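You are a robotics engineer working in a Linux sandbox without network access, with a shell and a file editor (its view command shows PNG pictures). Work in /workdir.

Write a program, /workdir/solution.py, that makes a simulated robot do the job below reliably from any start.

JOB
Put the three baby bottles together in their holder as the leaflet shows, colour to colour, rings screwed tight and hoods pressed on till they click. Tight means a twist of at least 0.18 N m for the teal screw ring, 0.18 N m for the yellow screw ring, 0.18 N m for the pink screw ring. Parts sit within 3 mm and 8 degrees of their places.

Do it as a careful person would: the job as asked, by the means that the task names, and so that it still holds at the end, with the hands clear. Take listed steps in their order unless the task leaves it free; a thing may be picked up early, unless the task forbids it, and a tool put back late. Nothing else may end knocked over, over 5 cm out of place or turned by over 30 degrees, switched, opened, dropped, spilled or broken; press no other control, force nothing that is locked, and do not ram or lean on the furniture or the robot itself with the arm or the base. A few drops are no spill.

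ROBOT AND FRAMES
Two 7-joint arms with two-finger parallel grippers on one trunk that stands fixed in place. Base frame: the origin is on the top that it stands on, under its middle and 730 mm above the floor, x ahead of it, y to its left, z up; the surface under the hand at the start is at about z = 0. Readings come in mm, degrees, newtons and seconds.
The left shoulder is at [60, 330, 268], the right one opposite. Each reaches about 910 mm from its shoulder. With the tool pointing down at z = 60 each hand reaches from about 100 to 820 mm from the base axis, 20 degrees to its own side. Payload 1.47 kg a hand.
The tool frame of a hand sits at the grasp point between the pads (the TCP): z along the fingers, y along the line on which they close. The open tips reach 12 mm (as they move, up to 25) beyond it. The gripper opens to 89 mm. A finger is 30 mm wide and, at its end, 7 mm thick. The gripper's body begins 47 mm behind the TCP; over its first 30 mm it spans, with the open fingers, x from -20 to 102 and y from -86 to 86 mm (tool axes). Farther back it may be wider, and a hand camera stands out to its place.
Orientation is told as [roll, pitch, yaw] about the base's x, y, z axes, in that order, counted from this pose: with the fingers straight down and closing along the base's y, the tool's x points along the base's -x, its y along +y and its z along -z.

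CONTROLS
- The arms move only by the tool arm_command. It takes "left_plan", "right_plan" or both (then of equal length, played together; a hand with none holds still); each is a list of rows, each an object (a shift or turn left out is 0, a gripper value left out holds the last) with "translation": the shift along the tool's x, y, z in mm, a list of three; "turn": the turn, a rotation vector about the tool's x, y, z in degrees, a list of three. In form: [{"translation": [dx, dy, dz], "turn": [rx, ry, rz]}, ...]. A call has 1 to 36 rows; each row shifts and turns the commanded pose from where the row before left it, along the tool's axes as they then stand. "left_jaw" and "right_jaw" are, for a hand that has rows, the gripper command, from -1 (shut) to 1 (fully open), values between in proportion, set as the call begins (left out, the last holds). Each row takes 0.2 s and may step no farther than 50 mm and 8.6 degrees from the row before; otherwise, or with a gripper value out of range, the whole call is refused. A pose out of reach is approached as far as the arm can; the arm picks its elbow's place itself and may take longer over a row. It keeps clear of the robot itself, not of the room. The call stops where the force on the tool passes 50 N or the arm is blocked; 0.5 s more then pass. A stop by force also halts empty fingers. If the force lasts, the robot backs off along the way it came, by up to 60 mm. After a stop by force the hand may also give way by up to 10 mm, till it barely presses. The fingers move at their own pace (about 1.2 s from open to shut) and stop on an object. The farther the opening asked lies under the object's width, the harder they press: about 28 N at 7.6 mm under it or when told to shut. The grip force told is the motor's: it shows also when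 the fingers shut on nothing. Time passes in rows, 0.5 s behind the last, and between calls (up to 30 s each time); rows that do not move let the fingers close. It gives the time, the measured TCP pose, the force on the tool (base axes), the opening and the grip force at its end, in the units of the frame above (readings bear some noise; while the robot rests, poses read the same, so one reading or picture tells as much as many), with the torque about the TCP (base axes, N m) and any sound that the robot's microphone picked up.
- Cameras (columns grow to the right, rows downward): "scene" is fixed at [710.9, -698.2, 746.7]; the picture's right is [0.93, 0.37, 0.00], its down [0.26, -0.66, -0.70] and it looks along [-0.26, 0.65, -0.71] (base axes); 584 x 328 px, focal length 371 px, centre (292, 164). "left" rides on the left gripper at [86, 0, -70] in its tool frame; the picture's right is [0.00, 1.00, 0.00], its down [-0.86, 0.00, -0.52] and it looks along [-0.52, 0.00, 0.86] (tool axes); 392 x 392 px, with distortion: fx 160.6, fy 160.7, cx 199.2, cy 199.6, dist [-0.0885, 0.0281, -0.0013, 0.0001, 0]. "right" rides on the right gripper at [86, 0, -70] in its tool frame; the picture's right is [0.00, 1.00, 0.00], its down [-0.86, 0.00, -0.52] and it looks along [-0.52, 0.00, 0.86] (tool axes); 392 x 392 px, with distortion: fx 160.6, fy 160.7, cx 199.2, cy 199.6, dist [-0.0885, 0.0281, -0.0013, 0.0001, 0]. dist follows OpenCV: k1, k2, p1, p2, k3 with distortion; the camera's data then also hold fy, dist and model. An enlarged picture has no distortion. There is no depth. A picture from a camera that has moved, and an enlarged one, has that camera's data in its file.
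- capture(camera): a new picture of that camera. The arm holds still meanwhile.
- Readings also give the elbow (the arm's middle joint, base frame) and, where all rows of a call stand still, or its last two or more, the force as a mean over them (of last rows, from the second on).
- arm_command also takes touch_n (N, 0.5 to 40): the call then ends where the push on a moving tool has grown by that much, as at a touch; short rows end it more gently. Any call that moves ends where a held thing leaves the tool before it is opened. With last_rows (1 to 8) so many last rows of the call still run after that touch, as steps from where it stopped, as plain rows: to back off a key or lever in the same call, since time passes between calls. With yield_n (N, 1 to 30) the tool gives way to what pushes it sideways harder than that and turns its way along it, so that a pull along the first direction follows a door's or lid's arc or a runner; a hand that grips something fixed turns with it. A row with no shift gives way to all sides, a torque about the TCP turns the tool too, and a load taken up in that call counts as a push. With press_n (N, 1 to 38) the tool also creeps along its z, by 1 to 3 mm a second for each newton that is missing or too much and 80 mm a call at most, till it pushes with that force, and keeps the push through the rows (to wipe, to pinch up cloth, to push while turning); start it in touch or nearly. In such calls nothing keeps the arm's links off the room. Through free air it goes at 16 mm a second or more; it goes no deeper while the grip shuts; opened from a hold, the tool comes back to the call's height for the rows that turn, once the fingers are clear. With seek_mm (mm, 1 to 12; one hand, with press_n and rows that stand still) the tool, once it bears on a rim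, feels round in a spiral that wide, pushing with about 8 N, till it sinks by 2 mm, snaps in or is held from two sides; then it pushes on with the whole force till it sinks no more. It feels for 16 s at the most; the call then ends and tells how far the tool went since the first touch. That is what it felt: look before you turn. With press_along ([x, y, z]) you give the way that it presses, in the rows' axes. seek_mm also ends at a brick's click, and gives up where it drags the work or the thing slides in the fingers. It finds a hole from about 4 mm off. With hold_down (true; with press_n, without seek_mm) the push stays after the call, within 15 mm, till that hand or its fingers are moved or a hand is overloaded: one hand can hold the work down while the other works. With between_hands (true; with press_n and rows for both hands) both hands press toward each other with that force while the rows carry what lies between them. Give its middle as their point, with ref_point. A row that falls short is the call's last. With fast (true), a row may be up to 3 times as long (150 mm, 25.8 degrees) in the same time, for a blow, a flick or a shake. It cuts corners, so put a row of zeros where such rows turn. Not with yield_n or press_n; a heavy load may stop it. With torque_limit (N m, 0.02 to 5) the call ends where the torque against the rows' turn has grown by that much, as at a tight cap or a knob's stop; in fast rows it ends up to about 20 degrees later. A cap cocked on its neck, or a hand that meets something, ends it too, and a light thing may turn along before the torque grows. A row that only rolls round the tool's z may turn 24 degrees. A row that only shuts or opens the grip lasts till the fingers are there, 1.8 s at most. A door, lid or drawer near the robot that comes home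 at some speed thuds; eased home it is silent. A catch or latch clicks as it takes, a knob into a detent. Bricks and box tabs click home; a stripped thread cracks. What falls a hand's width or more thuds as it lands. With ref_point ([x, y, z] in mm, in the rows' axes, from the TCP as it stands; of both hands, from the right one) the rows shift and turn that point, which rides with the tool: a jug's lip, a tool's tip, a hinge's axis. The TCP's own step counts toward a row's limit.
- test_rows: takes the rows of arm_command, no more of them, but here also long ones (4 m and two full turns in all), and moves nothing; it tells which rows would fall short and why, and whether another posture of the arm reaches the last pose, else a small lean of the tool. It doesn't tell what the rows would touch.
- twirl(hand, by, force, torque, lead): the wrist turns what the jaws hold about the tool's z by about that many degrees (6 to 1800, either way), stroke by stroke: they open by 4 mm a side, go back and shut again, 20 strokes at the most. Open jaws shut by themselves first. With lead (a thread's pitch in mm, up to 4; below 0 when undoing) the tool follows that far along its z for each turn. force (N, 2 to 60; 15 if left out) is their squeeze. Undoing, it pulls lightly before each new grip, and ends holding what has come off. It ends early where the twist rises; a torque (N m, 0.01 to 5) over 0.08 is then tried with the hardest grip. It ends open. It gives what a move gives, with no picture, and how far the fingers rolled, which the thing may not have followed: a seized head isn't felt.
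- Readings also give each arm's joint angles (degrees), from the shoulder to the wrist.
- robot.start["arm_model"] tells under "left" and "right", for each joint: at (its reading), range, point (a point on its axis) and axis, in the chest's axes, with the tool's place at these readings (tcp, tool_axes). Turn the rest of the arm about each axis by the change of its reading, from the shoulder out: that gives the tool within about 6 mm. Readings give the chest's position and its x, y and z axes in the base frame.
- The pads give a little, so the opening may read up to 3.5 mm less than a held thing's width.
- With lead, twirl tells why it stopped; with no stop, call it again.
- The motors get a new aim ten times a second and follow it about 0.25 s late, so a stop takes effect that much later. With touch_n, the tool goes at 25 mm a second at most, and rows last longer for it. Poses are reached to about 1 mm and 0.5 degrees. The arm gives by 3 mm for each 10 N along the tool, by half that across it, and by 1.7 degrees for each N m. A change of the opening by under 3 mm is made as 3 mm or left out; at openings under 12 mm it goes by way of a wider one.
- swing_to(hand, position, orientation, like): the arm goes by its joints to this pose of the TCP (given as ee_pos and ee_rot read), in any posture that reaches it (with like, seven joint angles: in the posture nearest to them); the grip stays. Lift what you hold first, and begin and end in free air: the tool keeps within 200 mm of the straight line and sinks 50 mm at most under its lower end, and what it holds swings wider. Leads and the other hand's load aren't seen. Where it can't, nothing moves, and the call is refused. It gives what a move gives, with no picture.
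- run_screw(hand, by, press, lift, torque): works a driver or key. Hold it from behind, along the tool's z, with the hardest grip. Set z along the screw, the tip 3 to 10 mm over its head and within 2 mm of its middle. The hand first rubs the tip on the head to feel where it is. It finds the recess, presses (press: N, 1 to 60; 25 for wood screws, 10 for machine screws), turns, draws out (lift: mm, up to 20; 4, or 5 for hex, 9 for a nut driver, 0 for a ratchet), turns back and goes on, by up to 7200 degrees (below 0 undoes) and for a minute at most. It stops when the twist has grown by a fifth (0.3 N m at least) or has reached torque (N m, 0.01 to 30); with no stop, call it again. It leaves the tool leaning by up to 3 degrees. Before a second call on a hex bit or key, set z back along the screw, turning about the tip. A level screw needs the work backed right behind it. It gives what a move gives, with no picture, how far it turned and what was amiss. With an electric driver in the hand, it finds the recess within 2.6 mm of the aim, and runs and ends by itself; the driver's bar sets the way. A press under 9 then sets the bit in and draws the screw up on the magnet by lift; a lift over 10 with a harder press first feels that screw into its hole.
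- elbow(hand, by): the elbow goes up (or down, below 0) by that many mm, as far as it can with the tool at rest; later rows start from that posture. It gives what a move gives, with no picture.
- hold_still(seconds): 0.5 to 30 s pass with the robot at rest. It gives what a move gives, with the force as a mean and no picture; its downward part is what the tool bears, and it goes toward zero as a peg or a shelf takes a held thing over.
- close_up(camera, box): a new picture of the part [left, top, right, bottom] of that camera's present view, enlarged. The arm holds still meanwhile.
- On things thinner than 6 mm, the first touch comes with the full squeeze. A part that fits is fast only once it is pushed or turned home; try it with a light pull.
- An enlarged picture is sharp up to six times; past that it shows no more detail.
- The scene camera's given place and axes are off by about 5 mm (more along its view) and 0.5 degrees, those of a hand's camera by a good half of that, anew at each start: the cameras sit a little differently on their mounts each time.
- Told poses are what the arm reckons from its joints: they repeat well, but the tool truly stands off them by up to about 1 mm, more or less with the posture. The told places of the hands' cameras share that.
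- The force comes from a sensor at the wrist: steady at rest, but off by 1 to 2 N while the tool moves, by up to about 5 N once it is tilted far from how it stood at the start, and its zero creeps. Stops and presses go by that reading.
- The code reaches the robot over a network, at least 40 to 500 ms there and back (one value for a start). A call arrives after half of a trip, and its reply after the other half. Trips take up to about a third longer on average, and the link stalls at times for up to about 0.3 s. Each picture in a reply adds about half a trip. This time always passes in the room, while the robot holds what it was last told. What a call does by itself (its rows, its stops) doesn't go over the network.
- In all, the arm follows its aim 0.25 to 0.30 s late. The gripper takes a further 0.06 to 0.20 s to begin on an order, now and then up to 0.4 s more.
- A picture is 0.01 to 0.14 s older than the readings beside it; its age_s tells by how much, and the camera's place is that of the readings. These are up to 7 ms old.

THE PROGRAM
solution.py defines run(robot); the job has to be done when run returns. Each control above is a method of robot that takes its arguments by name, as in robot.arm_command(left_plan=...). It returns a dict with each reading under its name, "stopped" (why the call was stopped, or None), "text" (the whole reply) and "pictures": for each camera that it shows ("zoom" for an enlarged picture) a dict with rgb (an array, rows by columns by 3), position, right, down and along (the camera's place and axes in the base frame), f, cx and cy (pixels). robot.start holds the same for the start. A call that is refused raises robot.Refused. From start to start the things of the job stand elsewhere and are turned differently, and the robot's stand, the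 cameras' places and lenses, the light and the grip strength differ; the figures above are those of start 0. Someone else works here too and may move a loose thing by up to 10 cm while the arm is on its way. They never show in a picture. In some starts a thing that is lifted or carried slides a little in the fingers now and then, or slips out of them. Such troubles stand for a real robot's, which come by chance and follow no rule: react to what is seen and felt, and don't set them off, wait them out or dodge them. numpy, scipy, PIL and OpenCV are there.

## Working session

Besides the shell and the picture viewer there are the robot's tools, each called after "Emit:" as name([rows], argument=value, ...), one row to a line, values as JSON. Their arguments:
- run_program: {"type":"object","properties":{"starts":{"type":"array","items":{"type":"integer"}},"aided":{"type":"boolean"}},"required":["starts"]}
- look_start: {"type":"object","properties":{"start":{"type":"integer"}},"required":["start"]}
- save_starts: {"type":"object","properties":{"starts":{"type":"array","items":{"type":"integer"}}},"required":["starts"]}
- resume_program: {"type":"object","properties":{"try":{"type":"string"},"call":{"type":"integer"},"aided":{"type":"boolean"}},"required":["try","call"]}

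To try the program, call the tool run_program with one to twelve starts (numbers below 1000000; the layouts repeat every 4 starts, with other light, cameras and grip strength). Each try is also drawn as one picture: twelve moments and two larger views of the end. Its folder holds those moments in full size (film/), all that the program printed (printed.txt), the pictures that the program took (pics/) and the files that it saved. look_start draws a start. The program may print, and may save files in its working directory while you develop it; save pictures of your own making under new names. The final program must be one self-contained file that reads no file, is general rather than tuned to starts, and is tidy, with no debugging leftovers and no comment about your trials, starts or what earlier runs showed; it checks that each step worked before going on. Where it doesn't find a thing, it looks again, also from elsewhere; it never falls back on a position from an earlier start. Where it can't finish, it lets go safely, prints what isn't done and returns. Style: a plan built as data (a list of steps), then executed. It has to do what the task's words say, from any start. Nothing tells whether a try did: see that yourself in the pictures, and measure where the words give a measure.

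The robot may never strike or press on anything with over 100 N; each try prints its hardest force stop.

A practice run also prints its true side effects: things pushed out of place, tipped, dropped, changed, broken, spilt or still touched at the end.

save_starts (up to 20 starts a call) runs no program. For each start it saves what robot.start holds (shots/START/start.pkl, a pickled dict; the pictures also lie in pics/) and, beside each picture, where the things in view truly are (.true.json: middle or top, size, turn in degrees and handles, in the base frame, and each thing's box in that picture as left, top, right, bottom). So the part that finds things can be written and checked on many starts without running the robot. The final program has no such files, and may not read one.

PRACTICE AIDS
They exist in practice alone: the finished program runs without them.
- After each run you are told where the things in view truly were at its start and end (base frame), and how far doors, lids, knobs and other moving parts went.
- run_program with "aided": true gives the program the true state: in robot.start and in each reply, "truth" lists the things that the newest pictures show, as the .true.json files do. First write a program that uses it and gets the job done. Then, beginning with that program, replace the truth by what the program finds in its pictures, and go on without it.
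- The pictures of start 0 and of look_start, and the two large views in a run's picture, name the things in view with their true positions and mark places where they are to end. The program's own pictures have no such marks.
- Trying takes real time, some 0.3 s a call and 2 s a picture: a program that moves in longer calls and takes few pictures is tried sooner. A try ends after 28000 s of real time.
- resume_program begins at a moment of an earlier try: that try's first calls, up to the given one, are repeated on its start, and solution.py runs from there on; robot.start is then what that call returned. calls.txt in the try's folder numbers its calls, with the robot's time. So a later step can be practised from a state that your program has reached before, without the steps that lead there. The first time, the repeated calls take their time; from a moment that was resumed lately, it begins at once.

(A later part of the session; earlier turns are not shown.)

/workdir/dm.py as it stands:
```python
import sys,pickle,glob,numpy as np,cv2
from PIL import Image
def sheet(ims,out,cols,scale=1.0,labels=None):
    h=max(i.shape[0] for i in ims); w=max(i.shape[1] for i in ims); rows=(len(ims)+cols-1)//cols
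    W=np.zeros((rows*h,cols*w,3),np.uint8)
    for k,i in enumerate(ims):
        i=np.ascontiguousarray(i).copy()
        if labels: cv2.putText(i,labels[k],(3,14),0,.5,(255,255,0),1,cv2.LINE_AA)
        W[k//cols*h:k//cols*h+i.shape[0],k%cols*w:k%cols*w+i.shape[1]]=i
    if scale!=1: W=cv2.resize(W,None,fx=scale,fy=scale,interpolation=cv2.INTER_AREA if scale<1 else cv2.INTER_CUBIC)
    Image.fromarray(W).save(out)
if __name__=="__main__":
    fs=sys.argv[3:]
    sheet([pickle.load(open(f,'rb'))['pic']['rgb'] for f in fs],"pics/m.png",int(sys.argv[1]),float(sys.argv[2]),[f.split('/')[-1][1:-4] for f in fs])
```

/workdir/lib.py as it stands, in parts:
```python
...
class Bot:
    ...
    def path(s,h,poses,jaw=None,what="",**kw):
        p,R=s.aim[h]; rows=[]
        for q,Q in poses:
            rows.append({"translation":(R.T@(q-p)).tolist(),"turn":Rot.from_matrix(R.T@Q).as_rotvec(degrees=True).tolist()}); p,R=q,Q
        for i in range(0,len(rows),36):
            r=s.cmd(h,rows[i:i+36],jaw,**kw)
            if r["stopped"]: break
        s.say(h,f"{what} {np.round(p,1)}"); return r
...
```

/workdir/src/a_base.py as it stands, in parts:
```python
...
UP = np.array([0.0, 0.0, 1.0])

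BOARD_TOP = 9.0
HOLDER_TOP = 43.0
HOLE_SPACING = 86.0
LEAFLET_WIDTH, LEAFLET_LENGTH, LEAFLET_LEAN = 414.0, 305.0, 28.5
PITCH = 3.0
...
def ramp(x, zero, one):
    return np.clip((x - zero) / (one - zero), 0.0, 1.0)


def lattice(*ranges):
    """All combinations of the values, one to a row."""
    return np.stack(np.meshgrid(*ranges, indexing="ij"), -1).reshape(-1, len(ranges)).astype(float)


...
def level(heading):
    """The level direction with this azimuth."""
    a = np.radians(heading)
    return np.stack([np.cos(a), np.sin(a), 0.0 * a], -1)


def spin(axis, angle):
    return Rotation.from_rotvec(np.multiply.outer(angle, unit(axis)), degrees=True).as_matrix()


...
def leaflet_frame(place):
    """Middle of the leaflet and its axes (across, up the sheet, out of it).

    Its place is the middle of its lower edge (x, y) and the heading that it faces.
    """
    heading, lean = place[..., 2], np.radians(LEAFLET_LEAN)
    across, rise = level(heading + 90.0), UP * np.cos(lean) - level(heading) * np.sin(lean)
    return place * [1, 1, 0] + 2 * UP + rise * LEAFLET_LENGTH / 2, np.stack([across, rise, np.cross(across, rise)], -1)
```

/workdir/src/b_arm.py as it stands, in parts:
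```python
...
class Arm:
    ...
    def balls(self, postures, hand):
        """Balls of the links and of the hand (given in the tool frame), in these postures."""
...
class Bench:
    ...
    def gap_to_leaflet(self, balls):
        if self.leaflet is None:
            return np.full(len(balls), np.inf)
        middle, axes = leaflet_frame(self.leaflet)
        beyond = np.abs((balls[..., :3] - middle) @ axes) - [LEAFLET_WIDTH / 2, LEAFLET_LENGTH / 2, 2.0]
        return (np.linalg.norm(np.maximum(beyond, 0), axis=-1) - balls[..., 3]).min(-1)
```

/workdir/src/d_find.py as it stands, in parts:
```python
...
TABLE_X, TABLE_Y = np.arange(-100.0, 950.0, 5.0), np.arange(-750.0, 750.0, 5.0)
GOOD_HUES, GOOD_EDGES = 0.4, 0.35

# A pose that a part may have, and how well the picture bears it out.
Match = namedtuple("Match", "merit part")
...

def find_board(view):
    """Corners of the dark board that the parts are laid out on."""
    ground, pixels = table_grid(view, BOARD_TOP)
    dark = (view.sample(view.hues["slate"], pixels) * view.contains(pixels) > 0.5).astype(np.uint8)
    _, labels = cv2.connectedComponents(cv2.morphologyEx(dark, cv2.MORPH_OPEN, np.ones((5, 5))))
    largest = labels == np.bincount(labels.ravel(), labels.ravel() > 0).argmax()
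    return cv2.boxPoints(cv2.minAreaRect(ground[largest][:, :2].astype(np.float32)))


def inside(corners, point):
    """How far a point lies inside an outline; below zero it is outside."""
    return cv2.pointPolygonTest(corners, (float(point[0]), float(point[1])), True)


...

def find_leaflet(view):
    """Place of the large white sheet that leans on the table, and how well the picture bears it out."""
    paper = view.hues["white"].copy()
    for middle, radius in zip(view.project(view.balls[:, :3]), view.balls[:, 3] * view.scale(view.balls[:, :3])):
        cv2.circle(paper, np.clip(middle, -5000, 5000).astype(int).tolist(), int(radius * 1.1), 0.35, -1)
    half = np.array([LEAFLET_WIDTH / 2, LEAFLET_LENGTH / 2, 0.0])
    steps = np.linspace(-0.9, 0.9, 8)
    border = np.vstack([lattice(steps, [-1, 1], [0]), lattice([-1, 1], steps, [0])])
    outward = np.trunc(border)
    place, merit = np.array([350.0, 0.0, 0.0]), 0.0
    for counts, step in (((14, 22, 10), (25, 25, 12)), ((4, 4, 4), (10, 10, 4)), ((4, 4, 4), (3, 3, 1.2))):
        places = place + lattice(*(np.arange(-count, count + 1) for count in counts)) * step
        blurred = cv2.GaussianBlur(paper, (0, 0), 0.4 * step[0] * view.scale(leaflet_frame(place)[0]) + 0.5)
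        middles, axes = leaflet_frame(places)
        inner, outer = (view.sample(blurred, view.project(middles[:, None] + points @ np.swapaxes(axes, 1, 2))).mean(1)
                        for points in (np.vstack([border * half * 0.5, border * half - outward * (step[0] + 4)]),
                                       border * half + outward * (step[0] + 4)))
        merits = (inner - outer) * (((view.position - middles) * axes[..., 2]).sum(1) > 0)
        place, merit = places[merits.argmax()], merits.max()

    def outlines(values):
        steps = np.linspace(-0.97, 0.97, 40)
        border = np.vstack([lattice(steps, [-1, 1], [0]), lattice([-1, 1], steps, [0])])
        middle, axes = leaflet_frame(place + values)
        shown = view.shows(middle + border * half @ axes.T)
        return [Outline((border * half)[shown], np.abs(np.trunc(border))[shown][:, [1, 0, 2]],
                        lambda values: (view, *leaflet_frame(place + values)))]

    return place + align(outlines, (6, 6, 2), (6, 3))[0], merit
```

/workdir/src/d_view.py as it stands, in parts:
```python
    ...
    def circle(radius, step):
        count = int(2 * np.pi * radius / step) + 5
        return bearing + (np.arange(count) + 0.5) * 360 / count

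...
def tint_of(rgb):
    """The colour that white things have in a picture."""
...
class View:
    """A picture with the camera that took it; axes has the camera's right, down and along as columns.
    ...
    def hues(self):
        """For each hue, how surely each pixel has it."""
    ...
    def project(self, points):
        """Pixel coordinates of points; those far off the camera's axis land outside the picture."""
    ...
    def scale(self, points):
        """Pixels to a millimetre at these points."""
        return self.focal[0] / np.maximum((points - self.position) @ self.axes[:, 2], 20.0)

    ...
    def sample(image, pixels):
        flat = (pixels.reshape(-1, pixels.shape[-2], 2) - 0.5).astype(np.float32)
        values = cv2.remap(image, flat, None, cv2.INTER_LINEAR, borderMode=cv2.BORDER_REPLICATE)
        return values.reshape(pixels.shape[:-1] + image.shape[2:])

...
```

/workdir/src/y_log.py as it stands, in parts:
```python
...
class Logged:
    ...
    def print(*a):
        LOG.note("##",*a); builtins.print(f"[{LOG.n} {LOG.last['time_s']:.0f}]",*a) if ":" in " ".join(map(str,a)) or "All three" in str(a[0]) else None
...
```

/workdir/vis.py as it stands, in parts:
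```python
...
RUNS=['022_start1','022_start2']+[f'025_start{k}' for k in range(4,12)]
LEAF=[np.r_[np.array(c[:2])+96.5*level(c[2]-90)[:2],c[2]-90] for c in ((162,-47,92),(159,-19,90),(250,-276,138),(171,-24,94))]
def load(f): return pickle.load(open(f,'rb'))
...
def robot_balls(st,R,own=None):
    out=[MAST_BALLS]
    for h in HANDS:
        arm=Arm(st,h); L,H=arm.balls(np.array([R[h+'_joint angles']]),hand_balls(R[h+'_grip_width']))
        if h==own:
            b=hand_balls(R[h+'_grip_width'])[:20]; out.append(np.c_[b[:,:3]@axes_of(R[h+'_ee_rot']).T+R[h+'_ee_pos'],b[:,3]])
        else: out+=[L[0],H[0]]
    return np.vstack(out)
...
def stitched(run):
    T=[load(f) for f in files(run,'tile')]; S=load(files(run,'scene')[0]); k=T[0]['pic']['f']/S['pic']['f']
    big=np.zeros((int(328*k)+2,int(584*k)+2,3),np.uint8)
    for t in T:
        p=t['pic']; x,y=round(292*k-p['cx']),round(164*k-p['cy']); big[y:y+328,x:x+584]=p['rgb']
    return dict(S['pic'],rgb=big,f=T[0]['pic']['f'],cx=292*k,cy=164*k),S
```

```bash
cd /workdir; cat > /tmp/s2.py <<'E'
import sys; sys.path.insert(0,'/workdir')
from vis import *
ims=[]
for s in (10,11,14,15,18,19,3,7,13):
    st=load(f'/workdir/shots/{s}/start.pkl'); pic=st['pictures']['scene']; v=View(pic,tint_of(pic['rgb']))
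    h,sa,va=cv2.split(cv2.cvtColor(v.colours,cv2.COLOR_RGB2HSV))
    T=json.load(open(f'/workdir/shots/{s}/pics/000_scene.true.json'))['things']
    H=[t for t in T if t['name']=='bottle holder'][0]; a=H['yaw']; c=np.r_[H['centre'][:2],9]
    pts=c+np.outer(np.linspace(-400,400,9),level(a))+level(a-90)*150
    px=v.project(pts); print(s,v.sample(np.dstack([h,sa*100,va]),px).astype(int).tolist(),int(np.percentile(va,95)))
    ims.append(np.clip(v.colours,0,255).astype(np.uint8))
sheet(ims,'/workdir/pics/m.png',3,1)
E
python3 /tmp/s2.py
```

```text
10 [[212, 11, 58], [208, 11, 56], [204, 10, 50], [201, 6, 48], [211, 9, 49], [181, 3, 51], [178, 3, 43], [68, 4, 42], [65, 2, 43]] 170
11 [[209, 27, 60], [212, 25, 60], [209, 20, 59], [209, 16, 55], [219, 20, 62], [206, 15, 62], [205, 16, 56], [205, 11, 55], [218, 11, 64]] 155
14 [[206, 19, 53], [206, 20, 50], [204, 15, 47], [203, 13, 44], [204, 12, 45], [186, 6, 47], [194, 7, 40], [102, 3, 40], [175, 1, 47]] 165
15 [[219, 16, 87], [218, 16, 81], [219, 16, 75], [219, 18, 67], [219, 19, 62], [221, 17, 55], [218, 23, 49], [221, 18, 42], [227, 18, 43]] 166
18 [[221, 23, 65], [217, 20, 62], [219, 25, 55], [220, 20, 56], [215, 21, 53], [220, 15, 57], [214, 20, 52], [212, 14, 49], [226, 13, 51]] 178
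19 [[217, 18, 88], [215, 15, 80], [216, 15, 80], [205, 13, 72], [218, 14, 74], [206, 9, 73], [193, 8, 61], [193, 4, 62], [216, 2, 66]] 210
3 [[213, 18, 105], [212, 18, 94], [213, 20, 88], [212, 17, 80], [216, 19, 80], [208, 18, 75], [205, 23, 64], [207, 19, 53], [214, 21, 57]] 206
7 [[217, 18, 102], [217, 18, 97], [215, 18, 88], [216, 19, 81], [217, 19, 77], [215, 19, 75], [213, 23, 66], [215, 24, 58], [216, 23, 63]] 181
13 [[213, 21, 67], [214, 22, 60], [211, 22, 58], [211, 17, 58], [215, 17, 59], [214, 13, 58], [209, 15, 52], [209, 7, 44], [223, 9, 55]] 198
```

View /workdir/pics/m.png

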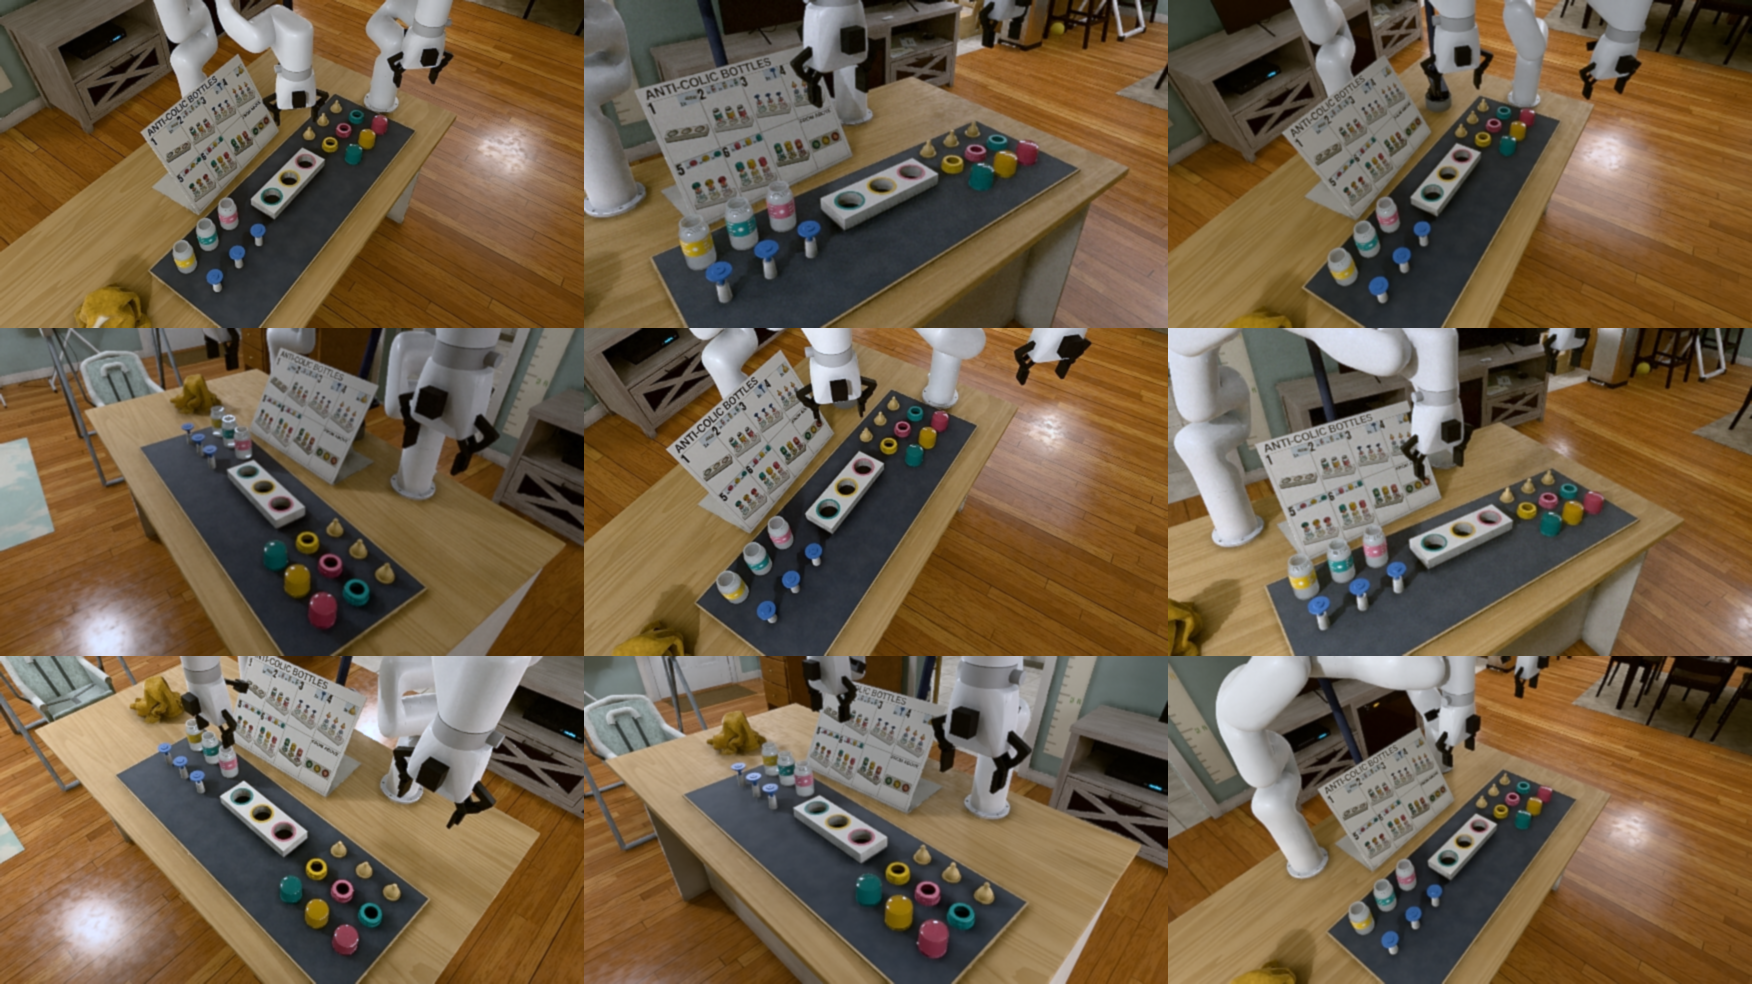

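```bash
cd /workdir; cat > /tmp/s3.py <<'E'
import sys; sys.path.insert(0,'/workdir')
from vis import *
ims=[]
for s in (11,3,7):
    st=load(f'/workdir/shots/{s}/start.pkl'); pic=st['pictures']['scene']; v=View(pic,tint_of(pic['rgb'])); v.balls=robot_balls(st,st)
    pl,m=find_leaflet(v)
    paper = v.hues["white"].copy()
    for middle, radius in zip(v.project(v.balls[:, :3]), v.balls[:, 3] * v.scale(v.balls[:, :3])):
        cv2.circle(paper, np.clip(middle, -5000, 5000).astype(int).tolist(), int(radius * 1.1), 0.35, -1)
    for im in (np.clip(v.colours,0,255).astype(np.uint8),np.dstack([paper*255]*3).astype(np.uint8)):
        for p,c in ((pl,(255,0,0)),(LEAF[3],(0,255,0))):
            mid,ax=leaflet_frame(p); q=v.project(mid+np.array([[-1,-1,0],[1,-1,0],[1,1,0],[-1,1,0]])*[207,152.5,0]@ax.T)
            cv2.polylines(im,[(q*16).astype(np.int32)],True,c,1,cv2.LINE_AA,4)
        ims.append(im)
sheet(ims,'/workdir/pics/m.png',2,1.4)
E
python3 /tmp/s3.py
```

```text
(no output)
```

View /workdir/pics/m.png

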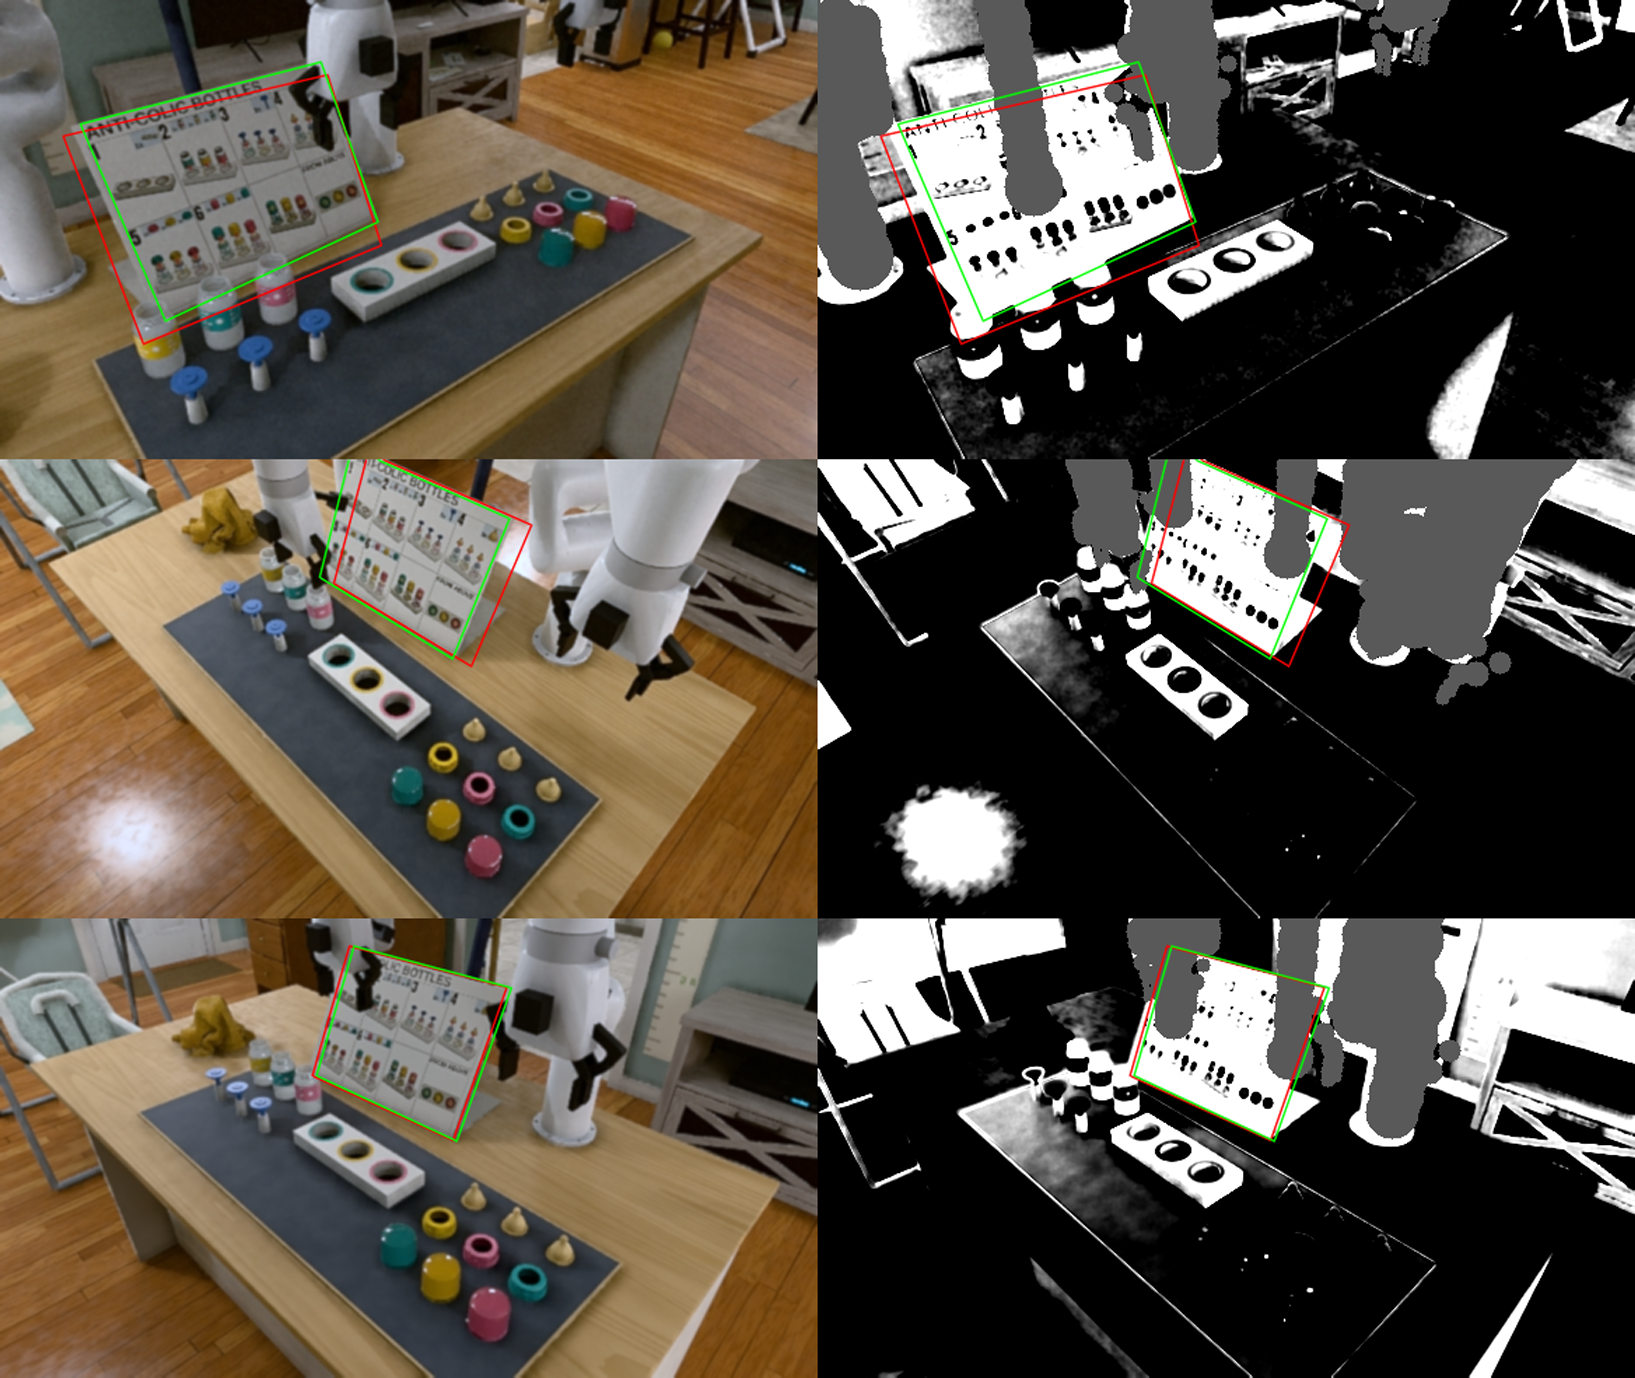

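```bash
cd /workdir; cat > /tmp/s4.py <<'E'
import sys; sys.path.insert(0,'/workdir')
from vis import *
ims=[]
for r in ('025_start9','025_start6','025_start8','025_start11'):
    pic,S=stitched(r); st=load(f'/workdir/runs/{r}/start.pkl'); v=View(pic,tint_of(st['pictures']['scene']['rgb'])); v.balls=robot_balls(st,S['reading'])
    pl,m=find_leaflet(v)
    if r.endswith('11'): pl=LEAF[3]+[-4,1,0]
    mid,ax=leaflet_frame(pl); g=lattice(np.arange(175,-175,-.5),np.arange(-225,225,.5),[0])[:,[1,0,2]].reshape(700,900,3)
    im=np.clip(v.sample(v.colours,v.project(mid+g@ax.T))*1.4,0,255).astype(np.uint8)
    for x in range(-200,201,50): cv2.line(im,(450+2*x,0),(450+2*x,14),(255,0,0),1)
    for y in range(-150,151,50): cv2.line(im,(0,350-2*y),(14,350-2*y),(255,0,0),1)
    ims.append(im)
sheet(ims,'/workdir/pics/m.png',2,1)
E
python3 /tmp/s4.py
```

```text
(no output)
```

View /workdir/pics/m.png

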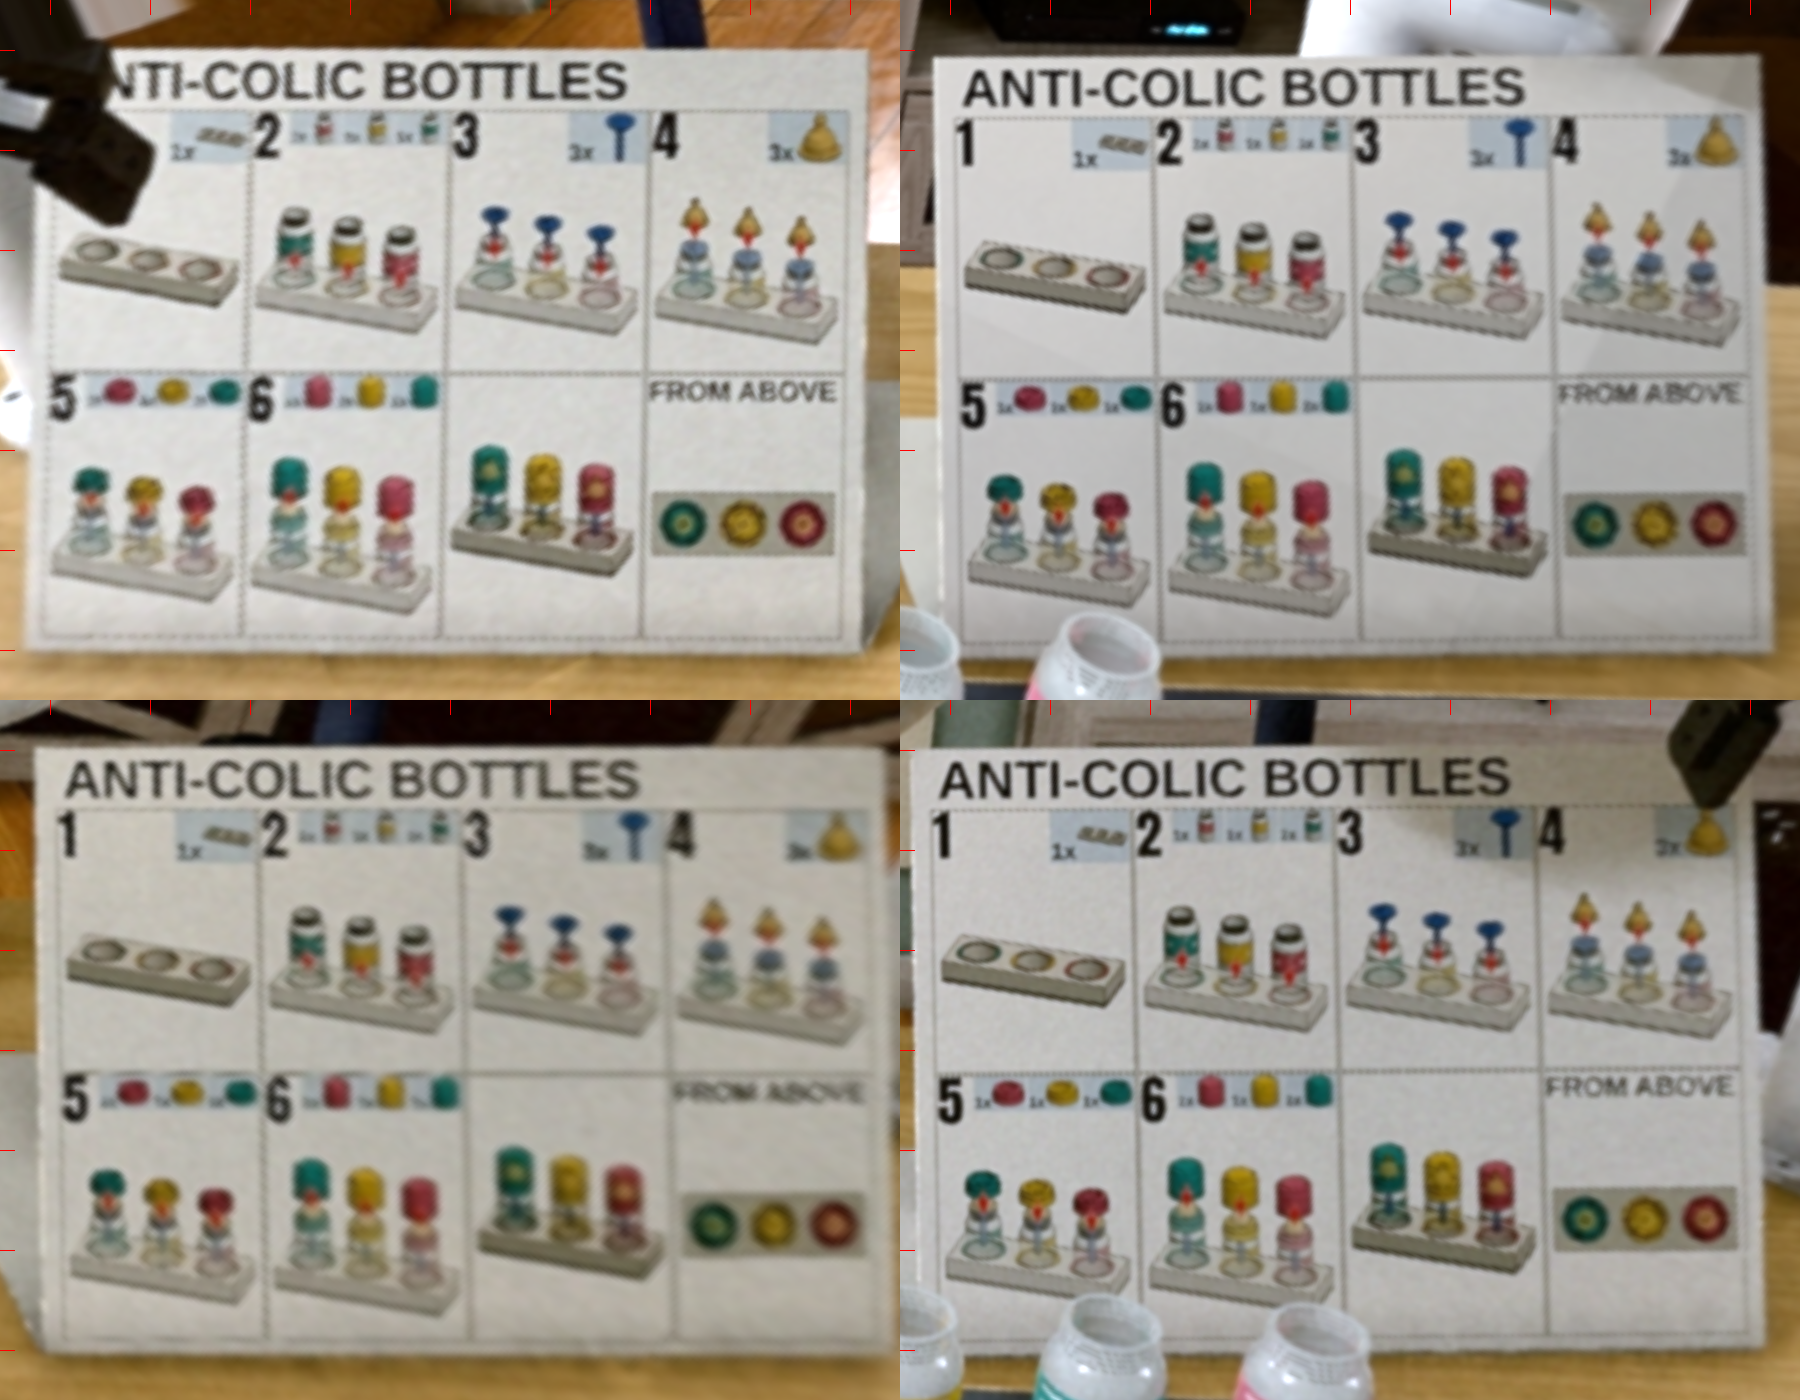

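```bash
cd /workdir; python3 - <<'E'
import re
s=open('src/d_find.py').read()
a=s.index("def find_board"); b=s.index("def inside")
s=s[:a]+'''def best_place(merits_of, place, stages):
    """Searches places (x, y, heading) on ever finer grids, each given as counts and sizes of its steps."""
    for counts, step in stages:
        places = place + lattice(*(np.arange(-count, count + 1) for count in counts)) * step
        merits = np.concatenate([merits_of(some, step[0]) for some in np.array_split(places, len(places) // 3000 + 1)])
        place = places[merits.argmax()]
    return place, merits.max()


def border(width, length, count=9):
    """Points round a rectangle."""
    steps = np.linspace(-0.9, 0.9, count)
    return np.vstack([lattice(steps, [-1, 1], [0]), lattice([-1, 1], steps, [0])]) * [width / 2, length / 2, 0]


def find_board(view):
    """Corners of the dark board that the parts are laid out on."""
    def lay(places, points):
        return places[:, None] * [1, 1, 0] + BOARD_TOP * UP + points @ spin(UP, -places[:, 2])

    def merits_of(places, step):
        inner = np.vstack([border(*BOARD_SIZE * 0.5), border(*BOARD_SIZE - 2 * step)])
        inner, outer = (view.sample(dark, view.project(lay(places, points))).mean(1)
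                        for points in (inner, border(*BOARD_SIZE + 2 * step)))
        return inner - 0.5 * outer

    dark = np.pad((view.hues["dark"] - view.hues["warm"])[1:-1, 1:-1], 1)
    place, _ = best_place(merits_of, np.array([400.0, 0.0, 0.0]), [((10, 13, 15), (30, 30, 6)), ((5, 5, 5), (8, 8, 1.5))])
    return lay(place[None], np.array([[1, 1], [1, -1], [-1, -1], [-1, 1]]) * BOARD_SIZE / 2 @ np.eye(2, 3))[0, :, :2].astype(np.float32)


'''+s[b:]
a=s.index("def find_leaflet")
s=s[:a]+'''def find_leaflet(view):
    """Place of the white sheet with ruled panels that leans on the table, and how well its lines show there."""
    scale = view.scale(np.array([250.0, 0.0, 130.0]))
    paper, grey = view.hues["white"].copy(), view.colours.mean(2) + 20
    for middle, radius in zip(view.project(view.balls[:, :3]), view.balls[:, 3] * view.scale(view.balls[:, :3])):
        cv2.circle(paper, np.clip(middle, -5000, 5000).astype(int).tolist(), int(radius * 1.1), 0.35, -1)
    paper = cv2.GaussianBlur(paper, (0, 0), 8 * scale)
    ink = ramp(grey / cv2.morphologyEx(grey, cv2.MORPH_CLOSE, np.ones((int(6 * scale) * 2 + 1,) * 2)), 0.98, 0.88)
    ink = cv2.GaussianBlur(ink.astype(np.float32), (0, 0), scale)
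    columns = lattice(PANEL_COLUMNS, np.linspace(PANEL_ROWS[0], PANEL_ROWS[-1], 20), [0])
    rows = lattice(np.linspace(PANEL_COLUMNS[0], PANEL_COLUMNS[-1], 30), PANEL_ROWS, [0])
    lines, aside = np.vstack([columns, rows]), np.repeat(6 * np.eye(2, 3), [len(columns), len(rows)], 0)

    def seen(image, places, points):
        middles, axes = leaflet_frame(places)
        faces_camera = ((view.position - middles) * axes[..., 2]).sum(1, keepdims=True) > 0
        return view.sample(image, view.project(middles[:, None] + points @ np.swapaxes(axes, 1, 2))) * faces_camera

    def by_paper(places, step):
        inner = np.vstack([border(*LEAFLET_SIZE * 0.5), border(*LEAFLET_SIZE - 2 * step - 8)])
        return seen(paper, places, inner).mean(1) - seen(paper, places, border(*LEAFLET_SIZE + 2 * step + 8)).mean(1)

    def by_lines(places, step):
        on, before, behind = (seen(ink, places, lines + side * aside) for side in (0, -1, 1))
        return (on - (before + behind) / 2).mean(1) + 0.3 * by_paper(places, 10)

    place, _ = best_place(by_paper, np.array([350.0, 0.0, 0.0]), [((14, 22, 10), (25, 25, 12)), ((4, 4, 4), (10, 10, 4))])
    return best_place(by_lines, place, [((18, 18, 7), (4, 4, 1.5)), ((4, 4, 4), (1.3, 1.3, 0.5))])
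'''
s=s.replace('GOOD_HUES, GOOD_EDGES = 0.4, 0.35\n','GOOD_HUES, GOOD_EDGES = 0.4, 0.35\nPANEL_COLUMNS, PANEL_ROWS = (-198.0, -99.0, 0.0, 99.0, 198.0), (-143.0, -11.5, 120.0)\n')
open('src/d_find.py','w').write(s)
s=open('src/a_base.py').read()
s=s.replace("LEAFLET_WIDTH, LEAFLET_LENGTH, LEAFLET_LEAN = 414.0, 305.0, 28.5","LEAFLET_SIZE, LEAFLET_LEAN = np.array([414.0, 305.0]), 28.5").replace("BOARD_TOP = 9.0","BOARD_SIZE, BOARD_TOP = np.array([335.0, 920.0]), 9.0").replace("rise * LEAFLET_LENGTH / 2","rise * LEAFLET_SIZE[1] / 2")
open('src/a_base.py','w').write(s)
s=open('src/b_arm.py').read()
s=s.replace("[LEAFLET_WIDTH / 2, LEAFLET_LENGTH / 2, 2.0]","[*LEAFLET_SIZE / 2, 2.0]")
open('src/b_arm.py','w').write(s)
s=open('src/d_view.py').read()
s=re.sub(r'"slate": .*\n','"dark": ramp(value, 1.4 * pale, 0.9 * pale) * ramp(chroma, 32, 20),\n',s)
open('src/d_view.py','w').write(s)
E
(python3 scn.py 0 > /tmp/o0 2>&1 &  python3 scn.py 1 > /tmp/o1 2>&1; wait); cat /tmp/o0 /tmp/o1
```

```text
0 [920 335] n 18 off [-8. -0.] resid 8 min 0.58 leaf [ 14. -28.   0.] 0.32 t 1.3 2.3 [] []
2 [920 335] n 18 off [-0.  6.] resid 10 min 0.53 leaf [ 6. -2. -0.] 0.27 t 1.2 2.3 [] []
4 [920 335] n 17 off [ 14. -12.] resid 18 min 0.56 leaf [ 21. -14.  -0.] 0.23 t 1.1 2.3 [] ['yellow hole']
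6 [920 335] n 18 off [10. -0.] resid 7 min 0.65 leaf [23. 12.  3.] 0.36 t 1.1 3.0 [] []
8 [920 335] n 18 off [-2. 16.] resid 14 min 0.53 leaf [ 15. -27.   1.] 0.23 t 1.1 2.3 [] []
10 [920 335] n 18 off [-5. -4.] resid 10 min 0.54 leaf [-0. -0.  0.] 0.31 t 1.1 2.6 [] []
12 [920 335] n 18 off [4. 1.] resid 8 min 0.56 leaf [17. -9.  0.] 0.25 t 1.1 2.6 [] []
14 [920 335] n 18 off [4. 3.] resid 9 min 0.48 leaf [-12.  -6.  -1.] 0.27 t 1.1 2.5 [] []
16 [920 335] n 18 off [  3. -22.] resid 5 min 0.56 leaf [14. -9.  1.] 0.30 t 1.1 2.5 [] []
18 [920 335] n 18 off [-6. -2.] resid 5 min 0.60 leaf [-0. -1.  0.] 0.41 t 1.1 2.9 [] []
022_start1 [920 335] n 18 off [-16.  13.] resid 7 min 0.73 leaf [-1.  1.  0.] 0.51 t 1.2 3.4 [] []
025_start4 [920 335] n 18 off [ 14. -17.] resid 12 min 0.68 leaf [ 23. -12.   2.] 0.36 t 1.1 2.7 [] []
025_start6 [920 335] n 18 off [ 9. -1.] resid 6 min 0.90 leaf [26. 14.  2.] 0.47 t 1.1 3.3 [] []
025_start8 [920 335] n 18 off [-3. 14.] resid 6 min 0.78 leaf [16. -8.  0.] 0.42 t 1.1 2.7 [] []
025_start10 [920 335] n 18 off [-4. -4.] resid 3 min 0.86 leaf [12.  4.  0.] 0.48 t 1.2 3.3 [] []
1 [920 335] n 18 off [-16.  14.] resid 9 min 0.53 leaf [14.  9.  0.] 0.26 t 1.3 2.6 [] []
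3 [920 335] n 18 off [-1.  1.] resid 8 min 0.52 leaf [10. 10.  1.] 0.29 t 1.2 2.3 [] []
5 [920 335] n 18 off [-11.   5.] resid 11 min 0.43 leaf [-5. -3. -4.] 0.22 t 1.2 1.8 [] []
7 [920 335] n 18 off [  6. -11.] resid 6 min 0.45 leaf [23.  0.  2.] 0.24 t 1.2 2.3 [] []
9 [920 335] n 18 off [ 2. 10.] resid 5 min 0.53 leaf [16. 13.  0.] 0.34 t 1.2 2.5 [] []
11 [920 335] n 18 off [-3.  1.] resid 6 min 0.65 leaf [ 22. -11.   2.] 0.33 t 1.1 2.5 [] []
13 [920 335] n 18 off [6. 6.] resid 10 min 0.48 leaf [16. -8.  1.] 0.25 t 1.1 2.2 [] []
15 [920 335] n 18 off [-7. -8.] resid 5 min 0.40 leaf [16. 18.  1.] 0.22 t 1.1 2.2 [] []
17 [920 335] n 18 off [4. 4.] resid 7 min 0.55 leaf [13. -7.  0.] 0.29 t 1.1 2.3 [] []
19 [919 335] n 17 off [ 6. -2.] resid 15 min 0.57 leaf [23. -2.  1.] 0.27 t 1.1 2.6 [] ['yellow hole']
022_start2 [920 335] n 18 off [-1.  4.] resid 5 min 0.75 leaf [17.  4.  1.] 0.43 t 1.2 2.8 [] []
025_start5 [920 335] n 18 off [-11.   3.] resid 4 min 0.59 leaf [13. -8.  1.] 0.38 t 1.1 2.4 [] []
025_start7 [920 335] n 18 off [  7. -11.] resid 4 min 0.59 leaf [18. 13.  0.] 0.33 t 1.1 3.1 [] []
025_start9 [920 335] n 18 off [ 2. 10.] resid 3 min 0.73 leaf [14. 11. -0.] 0.43 t 1.1 3.1 [] []
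025_start11 [920 335] n 18 off [-4.  1.] resid 6 min 0.81 leaf [ 22. -11.   1.] 0.42 t 1.2 3.3 [] []
```

```bash
cd /workdir; cat > /tmp/s5.py <<'E'
import sys; sys.path.insert(0,'/workdir')
from vis import *
def test(name,pic,st,R,T,L):
    v=View(pic,tint_of(st['pictures']['scene']['rgb'])); v.balls=robot_balls(st,R)
    lf,lm=find_leaflet(v); print(name,(lf-L).round(0),'%.2f'%lm,end=' | ')
for s in range(int(sys.argv[1]),20,2):
    st=load(f'shots/{s}/start.pkl'); test(s,st['pictures']['scene'],st,st,None,LEAF[s%4])
print()
for r in RUNS[int(sys.argv[1])::2]:
    pic,S=stitched(r); test(r[4:],pic,load(f'runs/{r}/start.pkl'),S['reading'],S['truth'],LEAF[int(r.split('start')[1])%4])
print()
E
sed -i 's|return (on - (before + behind) / 2).mean(1) + 0.3 \* by_paper(places, 10)|return np.clip(on - np.maximum(before, behind), -0.1, 0.3).mean(1) + 0.15 * by_paper(places, 10)|' src/d_find.py
(python3 /tmp/s5.py 0 > /tmp/o0 2>&1 &  python3 /tmp/s5.py 1 > /tmp/o1 2>&1; wait); cat /tmp/o0 /tmp/o1
```

```text
0 [  8. -14.   0.] 0.15 | 2 [21.  8.  0.] 0.13 | 4 [ 38. -30.   2.] 0.13 | 6 [33. 12.  2.] 0.16 | 8 [14.  5.  0.] 0.14 | 10 [10. -0.  0.] 0.15 | 12 [ 21. -10.   0.] 0.14 | 14 [8. 3. 1.] 0.13 | 16 [ 19. -33.   0.] 0.16 | 18 [8. 5. 0.] 0.19 | 
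start1 [-17.  15.   0.] 0.21 | start4 [ 38. -29.   2.] 0.16 | start6 [13.  2.  0.] 0.20 | start8 [12.  6.  0.] 0.18 | start10 [10. -0.  0.] 0.20 | 
1 [-1. 23.  0.] 0.15 | 3 [10. 11.  1.] 0.13 | 5 [-13.  -2.  -4.] 0.09 | 7 [26.  5.  2.] 0.11 | 9 [19. 23.  0.] 0.15 | 11 [ 20. -10.   1.] 0.15 | 13 [22. -2.  1.] 0.14 | 15 [ 9. 10.  1.] 0.11 | 17 [16. -3.  0.] 0.16 | 19 [30. -2.  2.] 0.13 | 
start2 [3. 1. 0.] 0.16 | start5 [ 2. -5.  1.] 0.18 | start7 [23.  1.  0.] 0.16 | start9 [ 2. 13.  0.] 0.21 | start11 [ 19. -10.   1.] 0.17 | 
```

```bash
cd /workdir; cat > /tmp/s6.py <<'E'
import sys; sys.path.insert(0,'/workdir')
from vis import *
ims=[]
for r in ('025_start4','025_start11'):
    pic,S=stitched(r); st=load(f'/workdir/runs/{r}/start.pkl'); view=v=View(pic,tint_of(st['pictures']['scene']['rgb'])); v.balls=robot_balls(st,S['reading'])
    pl,m=find_leaflet(v)
    scale = view.scale(np.array([250.0, 0.0, 130.0])); grey=view.colours.mean(2) + 20
    ink = ramp(grey / cv2.morphologyEx(grey, cv2.MORPH_CLOSE, np.ones((int(6 * scale) * 2 + 1,) * 2)), 0.98, 0.88)
    ink = cv2.GaussianBlur(ink.astype(np.float32), (0, 0), scale)
    mid,ax=leaflet_frame(pl); g=lattice(np.arange(175,-175,-.5),np.arange(-225,225,.5),[0])[:,[1,0,2]].reshape(700,900,3)
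    for im in (np.clip(v.sample(v.colours,v.project(mid+g@ax.T))*1.4,0,255).astype(np.uint8),np.dstack([v.sample(ink,v.project(mid+g@ax.T))*255]*3).astype(np.uint8)):
        for x in PANEL_COLUMNS: cv2.line(im,(int(450+2*x),0),(int(450+2*x),700),(255,0,0),1)
        for y in PANEL_ROWS: cv2.line(im,(0,int(350-2*y)),(900,int(350-2*y)),(255,0,0),1)
        ims.append(im)
sheet(ims,'/workdir/pics/m.png',2,.7)
E
python3 /tmp/s6.py
```

```text
(no output)
```

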